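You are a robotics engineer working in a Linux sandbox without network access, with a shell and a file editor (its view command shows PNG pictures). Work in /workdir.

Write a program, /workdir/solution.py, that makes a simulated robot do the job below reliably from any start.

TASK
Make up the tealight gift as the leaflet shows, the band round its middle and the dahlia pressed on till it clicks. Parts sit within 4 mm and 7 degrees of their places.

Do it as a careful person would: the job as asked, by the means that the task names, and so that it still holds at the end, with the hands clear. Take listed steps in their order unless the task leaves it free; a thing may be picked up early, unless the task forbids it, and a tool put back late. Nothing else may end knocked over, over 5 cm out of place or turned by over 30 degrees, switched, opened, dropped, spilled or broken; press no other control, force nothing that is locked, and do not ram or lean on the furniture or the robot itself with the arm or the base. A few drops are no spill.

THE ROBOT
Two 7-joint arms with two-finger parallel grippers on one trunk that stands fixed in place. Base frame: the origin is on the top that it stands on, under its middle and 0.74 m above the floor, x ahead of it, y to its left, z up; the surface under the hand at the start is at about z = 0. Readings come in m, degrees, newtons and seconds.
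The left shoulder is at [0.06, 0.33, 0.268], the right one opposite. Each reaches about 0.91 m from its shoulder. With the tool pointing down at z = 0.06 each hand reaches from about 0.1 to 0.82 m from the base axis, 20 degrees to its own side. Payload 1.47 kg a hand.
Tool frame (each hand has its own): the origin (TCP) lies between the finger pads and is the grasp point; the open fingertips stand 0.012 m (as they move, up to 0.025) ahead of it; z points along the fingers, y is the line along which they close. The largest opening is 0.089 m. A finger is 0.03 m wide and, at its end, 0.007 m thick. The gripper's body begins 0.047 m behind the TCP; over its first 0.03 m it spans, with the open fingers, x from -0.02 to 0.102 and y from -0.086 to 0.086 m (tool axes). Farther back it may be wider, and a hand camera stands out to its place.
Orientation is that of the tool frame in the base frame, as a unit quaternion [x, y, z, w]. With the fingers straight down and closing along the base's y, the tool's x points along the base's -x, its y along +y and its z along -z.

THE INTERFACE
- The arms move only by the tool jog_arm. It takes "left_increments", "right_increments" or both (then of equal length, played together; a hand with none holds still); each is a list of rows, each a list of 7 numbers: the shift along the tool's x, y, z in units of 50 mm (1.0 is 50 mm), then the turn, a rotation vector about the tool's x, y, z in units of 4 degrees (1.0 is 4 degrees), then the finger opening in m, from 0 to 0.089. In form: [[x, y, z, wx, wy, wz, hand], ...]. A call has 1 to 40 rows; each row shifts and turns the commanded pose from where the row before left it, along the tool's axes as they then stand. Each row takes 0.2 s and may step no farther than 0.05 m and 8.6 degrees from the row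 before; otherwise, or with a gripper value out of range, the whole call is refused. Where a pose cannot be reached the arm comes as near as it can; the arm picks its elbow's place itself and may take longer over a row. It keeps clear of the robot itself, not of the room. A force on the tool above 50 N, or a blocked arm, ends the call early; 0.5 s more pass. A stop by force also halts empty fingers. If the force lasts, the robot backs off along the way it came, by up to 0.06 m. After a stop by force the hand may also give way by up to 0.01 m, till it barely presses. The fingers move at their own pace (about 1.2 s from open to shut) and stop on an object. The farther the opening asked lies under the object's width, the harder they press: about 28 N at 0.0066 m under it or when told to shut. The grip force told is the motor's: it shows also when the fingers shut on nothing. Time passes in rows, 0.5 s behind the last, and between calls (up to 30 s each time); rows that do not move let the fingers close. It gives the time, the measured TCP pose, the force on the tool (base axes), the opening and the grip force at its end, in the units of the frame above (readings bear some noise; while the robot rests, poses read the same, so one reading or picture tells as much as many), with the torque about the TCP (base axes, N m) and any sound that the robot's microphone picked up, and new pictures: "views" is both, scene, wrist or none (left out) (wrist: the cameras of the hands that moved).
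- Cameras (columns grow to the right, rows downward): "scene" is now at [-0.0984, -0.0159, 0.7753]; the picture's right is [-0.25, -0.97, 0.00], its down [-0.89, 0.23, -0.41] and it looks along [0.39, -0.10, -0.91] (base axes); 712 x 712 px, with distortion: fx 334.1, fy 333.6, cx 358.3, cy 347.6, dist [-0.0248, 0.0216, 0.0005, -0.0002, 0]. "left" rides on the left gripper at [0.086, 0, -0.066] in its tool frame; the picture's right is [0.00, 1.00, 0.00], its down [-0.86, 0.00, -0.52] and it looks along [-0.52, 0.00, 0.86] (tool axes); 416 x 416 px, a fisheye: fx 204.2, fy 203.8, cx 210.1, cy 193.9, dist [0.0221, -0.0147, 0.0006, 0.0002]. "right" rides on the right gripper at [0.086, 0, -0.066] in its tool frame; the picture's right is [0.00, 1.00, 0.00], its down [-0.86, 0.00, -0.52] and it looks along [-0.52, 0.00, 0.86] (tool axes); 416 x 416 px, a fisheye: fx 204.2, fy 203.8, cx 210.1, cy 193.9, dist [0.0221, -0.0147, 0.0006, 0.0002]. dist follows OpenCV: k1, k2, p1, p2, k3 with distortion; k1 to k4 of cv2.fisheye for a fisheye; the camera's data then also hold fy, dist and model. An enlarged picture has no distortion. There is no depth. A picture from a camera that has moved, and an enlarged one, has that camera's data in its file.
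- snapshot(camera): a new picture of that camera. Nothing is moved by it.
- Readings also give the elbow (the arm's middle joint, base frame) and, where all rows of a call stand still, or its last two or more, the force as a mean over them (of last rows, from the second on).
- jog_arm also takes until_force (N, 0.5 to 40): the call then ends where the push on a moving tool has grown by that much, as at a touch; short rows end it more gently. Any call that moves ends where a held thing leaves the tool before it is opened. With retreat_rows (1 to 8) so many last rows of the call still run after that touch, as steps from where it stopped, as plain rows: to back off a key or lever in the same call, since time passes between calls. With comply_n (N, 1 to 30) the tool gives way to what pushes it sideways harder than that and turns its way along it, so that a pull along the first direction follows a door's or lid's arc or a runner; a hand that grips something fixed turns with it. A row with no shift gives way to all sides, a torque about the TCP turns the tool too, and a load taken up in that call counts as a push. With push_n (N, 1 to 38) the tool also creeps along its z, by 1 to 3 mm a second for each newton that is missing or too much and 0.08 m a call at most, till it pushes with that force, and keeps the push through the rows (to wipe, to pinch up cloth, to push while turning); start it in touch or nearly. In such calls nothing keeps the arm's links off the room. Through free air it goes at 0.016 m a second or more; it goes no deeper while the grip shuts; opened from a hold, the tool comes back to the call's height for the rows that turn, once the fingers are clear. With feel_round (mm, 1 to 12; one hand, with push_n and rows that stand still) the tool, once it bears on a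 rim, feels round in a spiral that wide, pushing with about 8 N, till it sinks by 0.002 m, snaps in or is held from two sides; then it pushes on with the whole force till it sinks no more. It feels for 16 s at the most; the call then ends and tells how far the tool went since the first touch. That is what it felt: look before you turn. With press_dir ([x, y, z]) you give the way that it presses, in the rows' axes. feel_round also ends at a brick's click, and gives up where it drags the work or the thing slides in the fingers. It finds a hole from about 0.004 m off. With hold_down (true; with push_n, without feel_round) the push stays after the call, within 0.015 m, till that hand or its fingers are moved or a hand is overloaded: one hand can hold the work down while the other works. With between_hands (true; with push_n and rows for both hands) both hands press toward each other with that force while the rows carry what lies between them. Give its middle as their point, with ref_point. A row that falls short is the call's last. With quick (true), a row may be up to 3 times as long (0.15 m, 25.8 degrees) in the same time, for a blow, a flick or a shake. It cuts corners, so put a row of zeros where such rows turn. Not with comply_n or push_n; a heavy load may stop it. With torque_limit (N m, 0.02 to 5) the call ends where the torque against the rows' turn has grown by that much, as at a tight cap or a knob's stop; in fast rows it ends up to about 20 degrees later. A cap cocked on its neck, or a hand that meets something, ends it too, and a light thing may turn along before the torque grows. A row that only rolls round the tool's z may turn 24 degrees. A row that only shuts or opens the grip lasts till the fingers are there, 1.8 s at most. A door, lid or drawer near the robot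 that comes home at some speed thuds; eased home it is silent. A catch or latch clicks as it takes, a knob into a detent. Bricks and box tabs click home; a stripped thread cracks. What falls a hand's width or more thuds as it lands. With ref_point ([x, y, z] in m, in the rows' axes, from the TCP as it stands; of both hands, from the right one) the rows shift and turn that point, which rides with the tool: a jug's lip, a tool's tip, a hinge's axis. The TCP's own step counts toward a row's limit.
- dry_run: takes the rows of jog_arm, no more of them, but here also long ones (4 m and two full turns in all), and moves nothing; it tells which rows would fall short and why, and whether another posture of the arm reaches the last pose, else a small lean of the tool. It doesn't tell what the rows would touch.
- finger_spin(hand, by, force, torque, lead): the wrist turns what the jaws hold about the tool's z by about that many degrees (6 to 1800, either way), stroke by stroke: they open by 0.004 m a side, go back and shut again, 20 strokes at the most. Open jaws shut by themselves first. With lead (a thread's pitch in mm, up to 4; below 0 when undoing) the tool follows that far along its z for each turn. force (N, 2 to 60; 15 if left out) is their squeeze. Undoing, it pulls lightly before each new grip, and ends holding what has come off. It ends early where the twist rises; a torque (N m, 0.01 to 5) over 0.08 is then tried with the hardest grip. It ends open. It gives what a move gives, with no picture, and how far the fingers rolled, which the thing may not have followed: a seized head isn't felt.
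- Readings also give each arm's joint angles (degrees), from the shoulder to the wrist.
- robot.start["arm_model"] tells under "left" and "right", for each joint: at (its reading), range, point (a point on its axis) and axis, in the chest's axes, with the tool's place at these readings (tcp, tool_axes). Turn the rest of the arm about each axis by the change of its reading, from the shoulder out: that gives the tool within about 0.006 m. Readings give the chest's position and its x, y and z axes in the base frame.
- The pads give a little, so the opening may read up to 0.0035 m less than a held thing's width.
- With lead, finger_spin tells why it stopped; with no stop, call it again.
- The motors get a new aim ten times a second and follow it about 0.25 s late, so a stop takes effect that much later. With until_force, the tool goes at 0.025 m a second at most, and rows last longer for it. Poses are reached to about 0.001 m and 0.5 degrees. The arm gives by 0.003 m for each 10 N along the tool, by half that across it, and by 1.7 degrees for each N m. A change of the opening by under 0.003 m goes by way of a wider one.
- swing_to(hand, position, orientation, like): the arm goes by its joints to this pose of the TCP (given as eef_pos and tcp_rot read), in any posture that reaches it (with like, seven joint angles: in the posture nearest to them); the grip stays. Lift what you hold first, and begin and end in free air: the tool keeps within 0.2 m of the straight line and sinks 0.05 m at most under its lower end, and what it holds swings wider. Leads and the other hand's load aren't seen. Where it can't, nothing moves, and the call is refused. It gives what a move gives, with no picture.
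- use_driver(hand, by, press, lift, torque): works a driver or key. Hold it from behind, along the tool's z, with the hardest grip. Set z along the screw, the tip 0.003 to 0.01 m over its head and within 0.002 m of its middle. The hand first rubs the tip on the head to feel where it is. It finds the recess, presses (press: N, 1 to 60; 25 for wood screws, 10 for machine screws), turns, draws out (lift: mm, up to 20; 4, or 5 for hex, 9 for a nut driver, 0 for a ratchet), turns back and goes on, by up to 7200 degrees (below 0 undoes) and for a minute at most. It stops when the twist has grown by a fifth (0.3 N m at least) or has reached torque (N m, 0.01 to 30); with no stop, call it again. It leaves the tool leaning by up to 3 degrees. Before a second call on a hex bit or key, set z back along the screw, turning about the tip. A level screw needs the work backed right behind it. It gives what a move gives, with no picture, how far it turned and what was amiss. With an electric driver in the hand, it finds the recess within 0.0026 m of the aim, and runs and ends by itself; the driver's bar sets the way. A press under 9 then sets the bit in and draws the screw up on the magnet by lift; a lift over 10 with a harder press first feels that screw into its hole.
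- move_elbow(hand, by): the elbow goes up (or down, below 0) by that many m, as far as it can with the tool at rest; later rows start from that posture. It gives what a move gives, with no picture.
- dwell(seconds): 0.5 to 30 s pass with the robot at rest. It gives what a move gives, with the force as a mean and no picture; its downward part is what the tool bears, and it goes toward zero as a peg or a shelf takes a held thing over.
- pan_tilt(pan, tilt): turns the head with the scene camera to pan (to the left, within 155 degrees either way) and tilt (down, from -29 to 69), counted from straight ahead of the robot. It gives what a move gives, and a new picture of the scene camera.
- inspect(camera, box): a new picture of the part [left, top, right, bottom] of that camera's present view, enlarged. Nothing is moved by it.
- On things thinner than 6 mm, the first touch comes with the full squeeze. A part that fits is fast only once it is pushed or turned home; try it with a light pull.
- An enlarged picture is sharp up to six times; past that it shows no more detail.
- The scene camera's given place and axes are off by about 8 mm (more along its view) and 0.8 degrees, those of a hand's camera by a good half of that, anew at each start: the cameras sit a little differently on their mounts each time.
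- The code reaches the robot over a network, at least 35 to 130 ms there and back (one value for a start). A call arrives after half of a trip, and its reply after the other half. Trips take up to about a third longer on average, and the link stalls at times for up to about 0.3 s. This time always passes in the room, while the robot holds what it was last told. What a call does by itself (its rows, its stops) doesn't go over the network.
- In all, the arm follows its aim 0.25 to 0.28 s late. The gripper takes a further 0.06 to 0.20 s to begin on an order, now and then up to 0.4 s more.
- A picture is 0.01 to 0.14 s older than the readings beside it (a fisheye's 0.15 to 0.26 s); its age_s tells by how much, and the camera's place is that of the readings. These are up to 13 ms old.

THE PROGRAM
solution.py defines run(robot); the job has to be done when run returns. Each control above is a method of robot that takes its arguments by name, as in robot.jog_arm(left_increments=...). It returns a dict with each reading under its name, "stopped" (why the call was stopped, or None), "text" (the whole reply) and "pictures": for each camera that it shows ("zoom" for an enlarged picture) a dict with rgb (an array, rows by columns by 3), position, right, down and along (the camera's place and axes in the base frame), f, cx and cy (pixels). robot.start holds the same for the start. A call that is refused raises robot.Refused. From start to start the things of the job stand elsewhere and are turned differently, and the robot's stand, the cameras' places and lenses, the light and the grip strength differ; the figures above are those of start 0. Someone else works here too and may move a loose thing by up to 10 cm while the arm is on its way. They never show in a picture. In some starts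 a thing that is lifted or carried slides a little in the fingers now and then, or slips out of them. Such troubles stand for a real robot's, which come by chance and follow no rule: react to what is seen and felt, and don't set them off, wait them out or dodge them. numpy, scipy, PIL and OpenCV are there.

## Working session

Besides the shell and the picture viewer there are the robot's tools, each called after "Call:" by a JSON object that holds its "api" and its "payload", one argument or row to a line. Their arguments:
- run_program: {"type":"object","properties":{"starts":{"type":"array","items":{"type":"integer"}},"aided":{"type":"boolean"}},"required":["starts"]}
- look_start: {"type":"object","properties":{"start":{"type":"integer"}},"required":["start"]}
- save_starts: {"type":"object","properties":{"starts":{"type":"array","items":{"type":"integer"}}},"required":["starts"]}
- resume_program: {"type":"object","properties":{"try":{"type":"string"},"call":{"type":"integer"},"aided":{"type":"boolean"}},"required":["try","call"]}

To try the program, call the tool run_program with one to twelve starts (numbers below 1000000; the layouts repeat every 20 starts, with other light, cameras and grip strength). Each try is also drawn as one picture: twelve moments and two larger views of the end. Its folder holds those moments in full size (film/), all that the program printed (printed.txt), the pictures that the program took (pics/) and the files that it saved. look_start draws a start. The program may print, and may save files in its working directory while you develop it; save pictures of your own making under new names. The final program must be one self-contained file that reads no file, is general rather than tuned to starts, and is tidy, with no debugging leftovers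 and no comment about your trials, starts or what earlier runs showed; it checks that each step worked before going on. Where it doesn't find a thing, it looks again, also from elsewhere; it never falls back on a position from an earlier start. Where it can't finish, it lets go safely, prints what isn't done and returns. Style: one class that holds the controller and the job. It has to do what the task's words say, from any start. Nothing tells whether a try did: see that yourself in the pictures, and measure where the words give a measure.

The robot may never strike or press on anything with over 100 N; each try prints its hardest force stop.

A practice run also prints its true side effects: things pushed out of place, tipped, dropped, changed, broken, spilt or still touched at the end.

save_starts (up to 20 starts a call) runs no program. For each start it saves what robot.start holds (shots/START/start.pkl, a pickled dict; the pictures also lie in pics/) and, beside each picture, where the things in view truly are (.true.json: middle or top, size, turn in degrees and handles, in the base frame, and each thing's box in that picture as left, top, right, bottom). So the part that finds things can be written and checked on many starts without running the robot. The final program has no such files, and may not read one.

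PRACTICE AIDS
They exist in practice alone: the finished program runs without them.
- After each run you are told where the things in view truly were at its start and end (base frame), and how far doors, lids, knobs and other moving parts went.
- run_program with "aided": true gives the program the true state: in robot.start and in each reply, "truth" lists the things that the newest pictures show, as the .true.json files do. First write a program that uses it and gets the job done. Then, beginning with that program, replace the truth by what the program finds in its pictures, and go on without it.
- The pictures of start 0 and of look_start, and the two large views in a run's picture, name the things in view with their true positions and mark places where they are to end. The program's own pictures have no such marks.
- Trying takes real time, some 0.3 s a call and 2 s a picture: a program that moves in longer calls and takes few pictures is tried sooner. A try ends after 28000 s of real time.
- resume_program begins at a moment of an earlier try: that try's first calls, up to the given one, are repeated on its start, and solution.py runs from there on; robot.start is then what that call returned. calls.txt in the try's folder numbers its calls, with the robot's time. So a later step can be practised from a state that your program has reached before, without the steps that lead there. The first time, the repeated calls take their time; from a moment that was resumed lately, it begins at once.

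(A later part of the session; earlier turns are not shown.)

Call:
{"api": "run_program", "payload": {
  "starts": [72,73,74,75,76,77,78,79,80,81,82,83],
  "aided": true
}}

```text
start 72: the program ran to its end; ended at 651 s after 453 calls; force stops 0; side effects: none; picture: runs/039_start72/film.png
truly, at the start (base frame, m): slim card tray middle [0.212, -0.148, 0.018], turned 16.0 degrees; peach tealight middle [0.208, 0.059, 0.017], turned 105.0 degrees; ivory tealight middle [0.446, 0.062, 0.017], turned -93.0 degrees; ivory tealight middle [0.308, -0.019, 0.017], turned -22.0 degrees; peach tealight middle [0.293, 0.044, 0.017], turned 85.0 degrees; slim flowered lid middle [0.452, -0.353, 0.016], turned 89.0 degrees; ribbon band middle [0.223, -0.046, 0.023], turned -26.0 degrees; paper dahlia middle [0.359, -0.197, 0.016], turned -83.0 degrees; black project board middle [0.35, -0.101, 0.004], turned -89.0 degrees; leaflet middle [0.634, -0.1, 0.133], turned -90.0 degrees
truly, at the end (base frame, m): slim card tray middle [0.37, 0.121, 0.02], turned 91.0 degrees; peach tealight middle [0.371, 0.06, 0.02], turned 106.0 degrees; ivory tealight middle [0.37, 0.14, 0.02], turned -92.0 degrees; ivory tealight middle [0.37, 0.101, 0.02], turned -21.0 degrees; peach tealight middle [0.369, 0.181, 0.02], turned 80.0 degrees; slim flowered lid middle [0.37, 0.121, 0.023], turned 91.0 degrees; ribbon band middle [0.369, 0.122, 0.023], turned -88.0 degrees; paper dahlia middle [0.369, 0.122, 0.042], turned -89.0 degrees
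('peach', 1, 0, 12)
Trouble with the peach tealights: the peach slipped out of the fingers.
Trouble with the peach tealights: the fingers missed the peach.
The gift is made up.

start 73: the program ran to its end; ended at 877 s after 545 calls; force stops 0; side effects: none; picture: runs/039_start73/film.png
truly, at the start (base frame, m): slim card tray middle [0.291, 0.148, 0.018], turned 143.0 degrees; peach tealight middle [0.357, -0.143, 0.017], turned -2.0 degrees; ivory tealight middle [0.357, 0.296, 0.017], turned 107.0 degrees; ivory tealight middle [0.436, -0.056, 0.017], turned 81.0 degrees; peach tealight middle [0.462, 0.197, 0.017], turned -68.0 degrees; slim flowered lid middle [0.197, -0.142, 0.016], turned 92.0 degrees; ribbon band middle [0.423, -0.304, 0.023], turned -145.0 degrees; paper dahlia middle [0.392, -0.213, 0.016], turned -105.0 degrees; leaflet middle [0.634, -0.05, 0.133], turned -90.0 degrees; black project board middle [0.359, -0.027, 0.004], turned -90.0 degrees
truly, at the end (base frame, m): slim card tray middle [0.33, 0.004, 0.02], turned 88.0 degrees; peach tealight middle [0.328, -0.057, 0.02], turned 88.0 degrees; ivory tealight middle [0.328, -0.015, 0.02], turned 101.0 degrees; ivory tealight middle [0.329, 0.024, 0.02], turned 79.0 degrees; peach tealight middle [0.331, 0.064, 0.02], turned -70.0 degrees; slim flowered lid middle [0.33, 0.004, 0.023], turned 88.0 degrees; ribbon band middle [0.33, 0.005, 0.023], turned 91.0 degrees; paper dahlia middle [0.33, 0.005, 0.042], turned -120.0 degrees
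('ivory', 2, 0, 15)
Trouble with the peach tealights: the fingers missed the peach.
Trouble with the ivory tealights: the ivory slipped out of the fingers.
Trouble with the tray: the ivory is not where it was.
Trouble with the tray: the ivory is not where it was.
Trouble with the band: the right hand fell short of its goal.
The gift is made up.

start 74: the program ran to its end; ended at 545 s after 395 calls; force stops 0; side effects: none; picture: runs/039_start74/film.png
truly, at the start (base frame, m): slim card tray middle [0.307, -0.173, 0.018], turned -114.0 degrees; peach tealight middle [0.345, 0.051, 0.017], turned -85.0 degrees; ivory tealight middle [0.368, 0.263, 0.017], turned 33.0 degrees; ivory tealight middle [0.233, -0.027, 0.017], turned 172.0 degrees; peach tealight middle [0.318, 0.199, 0.017], turned -157.0 degrees; slim flowered lid middle [0.438, -0.123, 0.016], turned -94.0 degrees; ribbon band middle [0.438, -0.347, 0.023], turned 94.0 degrees; paper dahlia middle [0.311, -0.352, 0.016], turned 120.0 degrees; leaflet middle [0.624, -0.114, 0.133], turned -88.0 degrees; black project board middle [0.346, -0.078, 0.004], turned -90.0 degrees
truly, at the end (base frame, m): slim card tray middle [0.328, -0.083, 0.02], turned -91.0 degrees; peach tealight middle [0.327, -0.143, 0.02], turned -86.0 degrees; ivory tealight middle [0.328, -0.062, 0.02], turned 32.0 degrees; ivory tealight middle [0.328, -0.104, 0.02], turned 171.0 degrees; peach tealight middle [0.33, -0.022, 0.02], turned -159.0 degrees; slim flowered lid middle [0.328, -0.082, 0.023], turned -91.0 degrees; ribbon band middle [0.328, -0.081, 0.023], turned 90.0 degrees; paper dahlia middle [0.328, -0.081, 0.042], turned 119.0 degrees
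('lid', 1, 30, 8)
Trouble with the lid: the lid slipped out of the fingers.
The gift is made up.

start 75: the program ran to its end; ended at 645 s after 473 calls; force stops 0; side effects: none; picture: runs/039_start75/film.png
truly, at the start (base frame, m): slim card tray middle [0.229, -0.258, 0.018], turned -51.0 degrees; peach tealight middle [0.34, 0.067, 0.017], turned 139.0 degrees; ivory tealight middle [0.367, 0.173, 0.017], turned -38.0 degrees; ivory tealight middle [0.288, 0.354, 0.017], turned -126.0 degrees; peach tealight middle [0.203, 0.138, 0.017], turned -180.0 degrees; slim flowered lid middle [0.379, -0.043, 0.016], turned 12.0 degrees; ribbon band middle [0.212, -0.058, 0.023], turned 29.0 degrees; paper dahlia middle [0.387, -0.315, 0.016], turned -38.0 degrees; leaflet middle [0.634, 0.0, 0.133], turned -90.0 degrees; black project board middle [0.361, 0.0, 0.004], turned -90.0 degrees
truly, at the end (base frame, m): slim card tray middle [0.328, -0.083, 0.02], turned -90.0 degrees; peach tealight middle [0.328, -0.023, 0.02], turned 140.0 degrees; ivory tealight middle [0.327, -0.063, 0.02], turned -38.0 degrees; ivory tealight middle [0.328, -0.103, 0.02], turned -125.0 degrees; peach tealight middle [0.328, -0.143, 0.02], turned -179.0 degrees; slim flowered lid middle [0.327, -0.082, 0.023], turned 90.0 degrees; ribbon band middle [0.328, -0.082, 0.023], turned 90.0 degrees; paper dahlia middle [0.328, -0.082, 0.042], turned -31.0 degrees
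('band', 1, -62, 0)
Trouble with the band: the band slipped out of the fingers.
The gift is made up.

start 76: the program ran to its end; ended at 510 s after 412 calls; force stops 0; side effects: none; picture: runs/039_start76/film.png
truly, at the start (base frame, m): slim card tray middle [0.371, -0.272, 0.018], turned -88.0 degrees; peach tealight middle [0.424, 0.1, 0.017], turned 3.0 degrees; ivory tealight middle [0.151, 0.19, 0.017], turned 101.0 degrees; ivory tealight middle [0.34, 0.112, 0.017], turned 3.0 degrees; peach tealight middle [0.218, 0.205, 0.017], turned 162.0 degrees; slim flowered lid middle [0.298, 0.0, 0.016], turned -130.0 degrees; ribbon band middle [0.263, -0.347, 0.023], turned 90.0 degrees; paper dahlia middle [0.145, -0.131, 0.016], turned 162.0 degrees; leaflet middle [0.576, -0.08, 0.133], turned -90.0 degrees; black project board middle [0.296, -0.063, 0.004], turned -90.0 degrees
truly, at the end (base frame, m): slim card tray middle [0.369, 0.115, 0.02], turned -91.0 degrees; peach tealight middle [0.368, 0.055, 0.02], turned -67.0 degrees; ivory tealight middle [0.369, 0.135, 0.02], turned 101.0 degrees; ivory tealight middle [0.369, 0.095, 0.02], turned 1.0 degrees; peach tealight middle [0.369, 0.175, 0.02], turned 146.0 degrees; slim flowered lid middle [0.369, 0.115, 0.023], turned -91.0 degrees; ribbon band middle [0.369, 0.112, 0.023], turned 90.0 degrees; paper dahlia middle [0.369, 0.112, 0.042], turned 151.0 degrees
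('both', 1, 0, 0)
Trouble with the peach tealights: the fingers missed the peach.
Trouble with the band: the box slipped out of the fingers.
The gift is made up.

start 77: the program ran to its end; ended at 608 s after 470 calls; force stops 0; side effects: none; picture: runs/039_start77/film.png
truly, at the start (base frame, m): slim card tray middle [0.24, -0.198, 0.018], turned -113.0 degrees; peach tealight middle [0.385, 0.34, 0.017], turned 167.0 degrees; ivory tealight middle [0.207, -0.02, 0.017], turned -22.0 degrees; ivory tealight middle [0.318, 0.085, 0.017], turned 113.0 degrees; peach tealight middle [0.473, 0.135, 0.017], turned -52.0 degrees; slim flowered lid middle [0.452, -0.031, 0.016], turned 127.0 degrees; ribbon band middle [0.168, 0.089, 0.013], turned 165.0 degrees; paper dahlia middle [0.351, -0.217, 0.016], turned 16.0 degrees; black project board middle [0.361, 0.0, 0.004], turned -90.0 degrees; leaflet middle [0.634, 0.0, 0.133], turned -90.0 degrees
truly, at the end (base frame, m): slim card tray middle [0.3, 0.174, 0.02], turned -90.0 degrees; peach tealight middle [0.299, 0.114, 0.02], turned 169.0 degrees; ivory tealight middle [0.3, 0.194, 0.02], turned -21.0 degrees; ivory tealight middle [0.3, 0.153, 0.02], turned 114.0 degrees; peach tealight middle [0.299, 0.235, 0.02], turned -53.0 degrees; slim flowered lid middle [0.3, 0.174, 0.023], turned 90.0 degrees; ribbon band middle [0.299, 0.175, 0.023], turned 90.0 degrees; paper dahlia middle [0.299, 0.175, 0.042], turned 30.0 degrees
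('both', 1, 1, 0)
Trouble with the band: the band slipped out of the fingers.
The gift is made up.

start 78: the program ran to its end; ended at 576 s after 427 calls; force stops 0; side effects: none; picture: runs/039_start78/film.png
truly, at the start (base frame, m): slim card tray middle [0.193, -0.28, 0.018], turned 101.0 degrees; peach tealight middle [0.193, 0.091, 0.017], turned -40.0 degrees; ivory tealight middle [0.237, 0.249, 0.017], turned -37.0 degrees; ivory tealight middle [0.433, 0.098, 0.017], turned -150.0 degrees; peach tealight middle [0.441, 0.193, 0.017], turned -12.0 degrees; slim flowered lid middle [0.219, -0.059, 0.016], turned -87.0 degrees; ribbon band middle [0.272, -0.297, 0.023], turned -153.0 degrees; paper dahlia middle [0.399, -0.058, 0.016], turned 104.0 degrees; leaflet middle [0.634, -0.1, 0.133], turned -90.0 degrees; black project board middle [0.347, -0.05, 0.004], turned -90.0 degrees
truly, at the end (base frame, m): slim card tray middle [0.313, 0.002, 0.02], turned 90.0 degrees; peach tealight middle [0.314, 0.061, 0.02], turned -33.0 degrees; ivory tealight middle [0.314, -0.017, 0.02], turned -38.0 degrees; ivory tealight middle [0.313, 0.022, 0.02], turned -151.0 degrees; peach tealight middle [0.313, -0.059, 0.02], turned -11.0 degrees; slim flowered lid middle [0.313, 0.001, 0.023], turned -90.0 degrees; ribbon band middle [0.313, 0.002, 0.023], turned -89.0 degrees; paper dahlia middle [0.313, 0.002, 0.042], turned -180.0 degrees
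('dahlia', 1, 25, 35)
Trouble with the peach tealights: the peach slipped out of the fingers.
Trouble with the peach tealights: the peach slipped out of the fingers.
Trouble with the dahlia: the dahlia slipped out of the fingers.
The gift is made up.

start 79: the program ran to its end; ended at 598 s after 456 calls; force stops 0; side effects: none; picture: runs/039_start79/film.png
truly, at the start (base frame, m): slim card tray middle [0.225, -0.036, 0.018], turned 111.0 degrees; peach tealight middle [0.404, 0.141, 0.017], turned 80.0 degrees; ivory tealight middle [0.171, 0.288, 0.017], turned 153.0 degrees; ivory tealight middle [0.385, 0.076, 0.017], turned -146.0 degrees; peach tealight middle [0.317, -0.077, 0.017], turned -166.0 degrees; slim flowered lid middle [0.406, -0.078, 0.016], turned 100.0 degrees; ribbon band middle [0.315, -0.2, 0.023], turned -18.0 degrees; paper dahlia middle [0.191, -0.186, 0.016], turned 18.0 degrees; leaflet middle [0.584, -0.05, 0.133], turned -90.0 degrees; black project board middle [0.306, -0.049, 0.004], turned -90.0 degrees
truly, at the end (base frame, m): slim card tray middle [0.302, 0.063, 0.02], turned 90.0 degrees; peach tealight middle [0.302, 0.124, 0.02], turned 77.0 degrees; ivory tealight middle [0.301, 0.083, 0.02], turned 168.0 degrees; ivory tealight middle [0.301, 0.043, 0.02], turned -146.0 degrees; peach tealight middle [0.302, 0.003, 0.02], turned -167.0 degrees; slim flowered lid middle [0.301, 0.062, 0.023], turned 90.0 degrees; ribbon band middle [0.302, 0.063, 0.023], turned -90.0 degrees; paper dahlia middle [0.302, 0.063, 0.042], turned 30.0 degrees
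('peach', 2, 14, 0)
Trouble with the peach tealights: the peach slipped out of the fingers.
The gift is made up.

start 80: the program ran to its end; ended at 982 s after 569 calls; force stops 0; side effects: none; picture: runs/039_start80/film.png
truly, at the start (base frame, m): slim card tray middle [0.215, -0.205, 0.018], turned -20.0 degrees; peach tealight middle [0.214, 0.212, 0.017], turned 100.0 degrees; ivory tealight middle [0.374, 0.253, 0.017], turned 179.0 degrees; ivory tealight middle [0.212, 0.042, 0.017], turned -32.0 degrees; peach tealight middle [0.456, 0.17, 0.017], turned 54.0 degrees; slim flowered lid middle [0.477, -0.251, 0.016], turned 97.0 degrees; ribbon band middle [0.342, -0.306, 0.023], turned 168.0 degrees; paper dahlia middle [0.282, -0.378, 0.016], turned 177.0 degrees; leaflet middle [0.634, -0.1, 0.133], turned -90.0 degrees; black project board middle [0.361, -0.1, 0.004], turned -90.0 degrees
truly, at the end (base frame, m): slim card tray middle [0.334, -0.003, 0.018], turned -88.0 degrees; peach tealight middle [0.335, -0.065, 0.019], turned 103.0 degrees; ivory tealight middle [0.338, -0.028, 0.029], turned -138.0 degrees; ivory tealight middle [0.333, 0.017, 0.019], turned -31.0 degrees; peach tealight middle [0.331, 0.057, 0.019], turned 55.0 degrees; slim flowered lid middle [0.477, -0.251, 0.016], turned 97.0 degrees; ribbon band middle [0.342, -0.306, 0.023], turned 168.0 degrees; paper dahlia middle [0.282, -0.378, 0.016], turned 177.0 degrees
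('ivory', 2, 10, 8)
Trouble with the peach tealights: the fingers missed the peach.
Trouble with the ivory tealights: the ivory slipped out of the fingers.
Trouble with the ivory tealights: the ivory is not where it was.
Trouble with the ivory tealights: the ivory is not where it was.
Trouble with the ivory tealights: the ivory has shifted in the fingers.
Trouble with the ivory tealights: the ivory is not where it was.
Trouble with the ivory tealights: the ivory is not where it was.
Trouble with the ivory tealights: the ivory is not where it was.
Trouble with the ivory tealights: the ivory is not where it was.
Trouble with the ivory tealights: the ivory is not where it was.
Trouble with the ivory tealights: the fingers missed the ivory.
Trouble with the ivory tealights: the fingers missed the ivory.
Trouble with the ivory tealights: the ivory is not where it was.
Trouble with the ivory tealights: the ivory is not where it was.
Trouble with the ivory tealights: the ivory is not where it was.
Not done: the ivory tealights, and whatever follows it on the leaflet.

start 81: the program ran to its end; ended at 463 s after 350 calls; force stops 0; side effects: none; picture: runs/039_start81/film.png
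truly, at the start (base frame, m): slim card tray middle [0.21, -0.175, 0.018], turned 102.0 degrees; peach tealight middle [0.313, -0.233, 0.017], turned -46.0 degrees; ivory tealight middle [0.415, 0.143, 0.017], turned -4.0 degrees; ivory tealight middle [0.362, 0.226, 0.017], turned 55.0 degrees; peach tealight middle [0.419, 0.078, 0.017], turned -97.0 degrees; slim flowered lid middle [0.431, -0.046, 0.016], turned -44.0 degrees; ribbon band middle [0.311, -0.164, 0.023], turned 121.0 degrees; paper dahlia middle [0.392, -0.293, 0.016], turned -180.0 degrees; black project board middle [0.346, -0.133, 0.004], turned -91.0 degrees; leaflet middle [0.633, -0.121, 0.133], turned -91.0 degrees
truly, at the end (base frame, m): slim card tray middle [0.301, -0.001, 0.02], turned 89.0 degrees; peach tealight middle [0.3, -0.061, 0.02], turned -47.0 degrees; ivory tealight middle [0.301, 0.019, 0.02], turned -12.0 degrees; ivory tealight middle [0.3, -0.021, 0.02], turned 54.0 degrees; peach tealight middle [0.302, 0.06, 0.02], turned -99.0 degrees; slim flowered lid middle [0.3, -0.001, 0.023], turned -91.0 degrees; ribbon band middle [0.301, 0.0, 0.023], turned 89.0 degrees; paper dahlia middle [0.301, 0.0, 0.042], turned 180.0 degrees
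('lid', 1, 2, 3)
Trouble with the lid: the lid slipped out of the fingers.
The gift is made up.

start 82: the program ran to its end; ended at 823 s after 558 calls; force stops 0; side effects: none; picture: runs/039_start82/film.png
truly, at the start (base frame, m): slim card tray middle [0.193, -0.016, 0.018], turned -59.0 degrees; peach tealight middle [0.454, 0.141, 0.017], turned 72.0 degrees; ivory tealight middle [0.458, 0.065, 0.017], turned 171.0 degrees; ivory tealight middle [0.399, -0.154, 0.017], turned 165.0 degrees; peach tealight middle [0.244, 0.169, 0.017], turned -100.0 degrees; slim flowered lid middle [0.42, -0.332, 0.016], turned -46.0 degrees; ribbon band middle [0.303, -0.225, 0.023], turned -147.0 degrees; paper dahlia middle [0.224, -0.272, 0.016], turned 132.0 degrees; leaflet middle [0.634, -0.1, 0.133], turned -90.0 degrees; black project board middle [0.355, -0.086, 0.004], turned -90.0 degrees
truly, at the end (base frame, m): slim card tray middle [0.329, 0.003, 0.02], turned -90.0 degrees; peach tealight middle [0.328, -0.058, 0.02], turned 71.0 degrees; ivory tealight middle [0.329, 0.023, 0.02], turned 161.0 degrees; ivory tealight middle [0.328, -0.018, 0.02], turned 167.0 degrees; peach tealight middle [0.328, 0.063, 0.02], turned -100.0 degrees; slim flowered lid middle [0.329, 0.002, 0.023], turned -90.0 degrees; ribbon band middle [0.329, 0.003, 0.023], turned -90.0 degrees; paper dahlia middle [0.394, 0.034, 0.016], turned 60.0 degrees
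('dahlia', 1, 40, 5)
Trouble with the ivory tealights: the fingers missed the ivory.
Trouble with the dahlia: the dahlia slipped out of the fingers.
Trouble with the dahlia: the dahlia can't be moved from where it lies.
Trouble with the dahlia: the dahlia can't be reached.
Trouble with the dahlia: the dahlia can't be reached.
Trouble with the dahlia: the dahlia can't be reached.
Trouble with the dahlia: the dahlia can't be reached.
Trouble with the dahlia: the dahlia can't be reached.
Trouble with the dahlia: the dahlia can't be reached.
Trouble with the dahlia: the dahlia can't be reached.
Trouble with the dahlia: the dahlia can't be reached.
Trouble with the dahlia: the dahlia can't be reached.
Trouble with the dahlia: the dahlia can't be reached.
Trouble with the dahlia: the dahlia can't be reached.
Trouble with the dahlia: the dahlia can't be reached.
Not done: the dahlia, and whatever follows it on the leaflet.

start 83: the program ran to its end; ended at 1194 s after 838 calls; force stops 0; side effects: none; picture: runs/039_start83/film.png
truly, at the start (base frame, m): slim card tray middle [0.19, -0.157, 0.018], turned 6.0 degrees; peach tealight middle [0.435, -0.138, 0.017], turned -99.0 degrees; ivory tealight middle [0.277, 0.253, 0.017], turned -29.0 degrees; ivory tealight middle [0.32, -0.196, 0.017], turned 94.0 degrees; peach tealight middle [0.202, 0.031, 0.017], turned -78.0 degrees; slim flowered lid middle [0.412, -0.01, 0.016], turned 95.0 degrees; ribbon band middle [0.325, -0.112, 0.023], turned -163.0 degrees; paper dahlia middle [0.27, -0.331, 0.016], turned -127.0 degrees; black project board middle [0.304, -0.064, 0.004], turned -89.0 degrees; leaflet middle [0.585, -0.087, 0.133], turned -91.0 degrees
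truly, at the end (base frame, m): slim card tray middle [0.3, 0.039, 0.02], turned 91.0 degrees; peach tealight middle [0.299, 0.099, 0.02], turned -101.0 degrees; ivory tealight middle [0.299, 0.06, 0.02], turned -29.0 degrees; ivory tealight middle [0.3, 0.019, 0.02], turned 95.0 degrees; peach tealight middle [0.3, -0.021, 0.02], turned -78.0 degrees; slim flowered lid middle [0.3, 0.039, 0.023], turned 91.0 degrees; ribbon band middle [0.3, 0.041, 0.023], turned -89.0 degrees; paper dahlia middle [0.3, 0.041, 0.042], turned -119.0 degrees
('peach', 2, 25, 36)
Trouble with the tray: the tray slipped out of the fingers.
Trouble with the peach tealights: the peach slipped out of the fingers.
Trouble with the dahlia: the dahlia didn't click.
Trouble with the dahlia: the dahlia didn't click.
Trouble with the dahlia: the dahlia didn't click.
Trouble with the dahlia: the dahlia didn't click.
Trouble with the dahlia: the dahlia didn't click.
Trouble with the dahlia: the dahlia didn't click.
Trouble with the dahlia: the dahlia didn't click.
Trouble with the dahlia: the dahlia can't be moved from where it lies.
Trouble with the dahlia: the dahlia can't be reached.
Trouble with the dahlia: the dahlia can't be reached.
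Trouble with the dahlia: the dahlia can't be reached.
Trouble with the dahlia: the dahlia can't be reached.
Trouble with the dahlia: the dahlia can't be reached.
Not done: the dahlia, and whatever follows it on the leaflet.
```

```bash
cd /workdir; ls; ls dev; wc -l dev/*.py; ls runs | tail -20
```

```text
__pycache__
dev
pics
runs
shots
solution.py
start0
base.py
base2.py
body.py
build.sh
ed.py
exp.py
fx14.pkl
geom.py
job.py
lib.py
mont.py
parts.py
res.py
run1.py
run2.py
run3.py
run4.py
run5.py
run6.py
run7.py
run8.py
run9.py
sim.py
t_askew.py
t_band.py
t_band2.py
t_box.py
t_cal2.py
t_cal3.py
t_cal4.py
t_centre.py
t_col.py
t_dah.py
t_dah2.py
t_dim.py
t_dry.py
t_dry2.py
t_dry3.py
t_dry4.py
t_end.py
t_face.py
t_grid.py
t_in.py
t_lay.py
t_lays.py
t_loc.py
t_log.py
t_meas.py
t_rescue.py
t_show.py
t_slots.py
t_sur.py
t_tray.py
tail.py
vis0.py
vis1.py
x_creep.py
x_drop.py
x_dry.py
x_grip.py
x_slide.py
    47 dev/base.py
    63 dev/base2.py
   110 dev/body.py
     8 dev/ed.py
    85 dev/exp.py
   348 dev/geom.py
   839 dev/job.py
    21 dev/lib.py
     6 dev/mont.py
   224 dev/parts.py
     8 dev/res.py
    42 dev/run1.py
    29 dev/run2.py
    33 dev/run3.py
    22 dev/run4.py
    12 dev/run5.py
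    59 dev/run6.py
    61 dev/run7.py
    53 dev/run8.py
    40 dev/run9.py
    90 dev/sim.py
    19 dev/t_askew.py
    12 dev/t_band.py
    15 dev/t_band2.py
     9 dev/t_box.py
    12 dev/t_cal2.py
    18 dev/t_cal3.py
    14 dev/t_cal4.py
     6 dev/t_centre.py
    26 dev/t_col.py
    28 dev/t_dah.py
    20 dev/t_dah2.py
    51 dev/t_dim.py
    31 dev/t_dry.py
    13 dev/t_dry2.py
    16 dev/t_dry3.py
     7 dev/t_dry4.py
    16 dev/t_end.py
     9 dev/t_face.py
    49 dev/t_grid.py
    12 dev/t_in.py
    28 dev/t_lay.py
     5 dev/t_lays.py
    16 dev/t_loc.py
    14 dev/t_log.py
    21 dev/t_meas.py
    17 dev/t_rescue.py
    10 dev/t_show.py
    11 dev/t_slots.py
    16 dev/t_sur.py
    20 dev/t_tray.py
    80 dev/tail.py
    13 dev/vis0.py
   203 dev/vis1.py
    14 dev/x_creep.py
    35 dev/x_drop.py
    20 dev/x_dry.py
    24 dev/x_grip.py
    19 dev/x_slide.py
  3149 total
038_start64
038_start65
038_start66
038_start67
038_start68
038_start69
038_start70
038_start71
039_start72
039_start73
039_start74
039_start75
039_start76
039_start77
039_start78
039_start79
039_start80
039_start81
039_start82
039_start83
```

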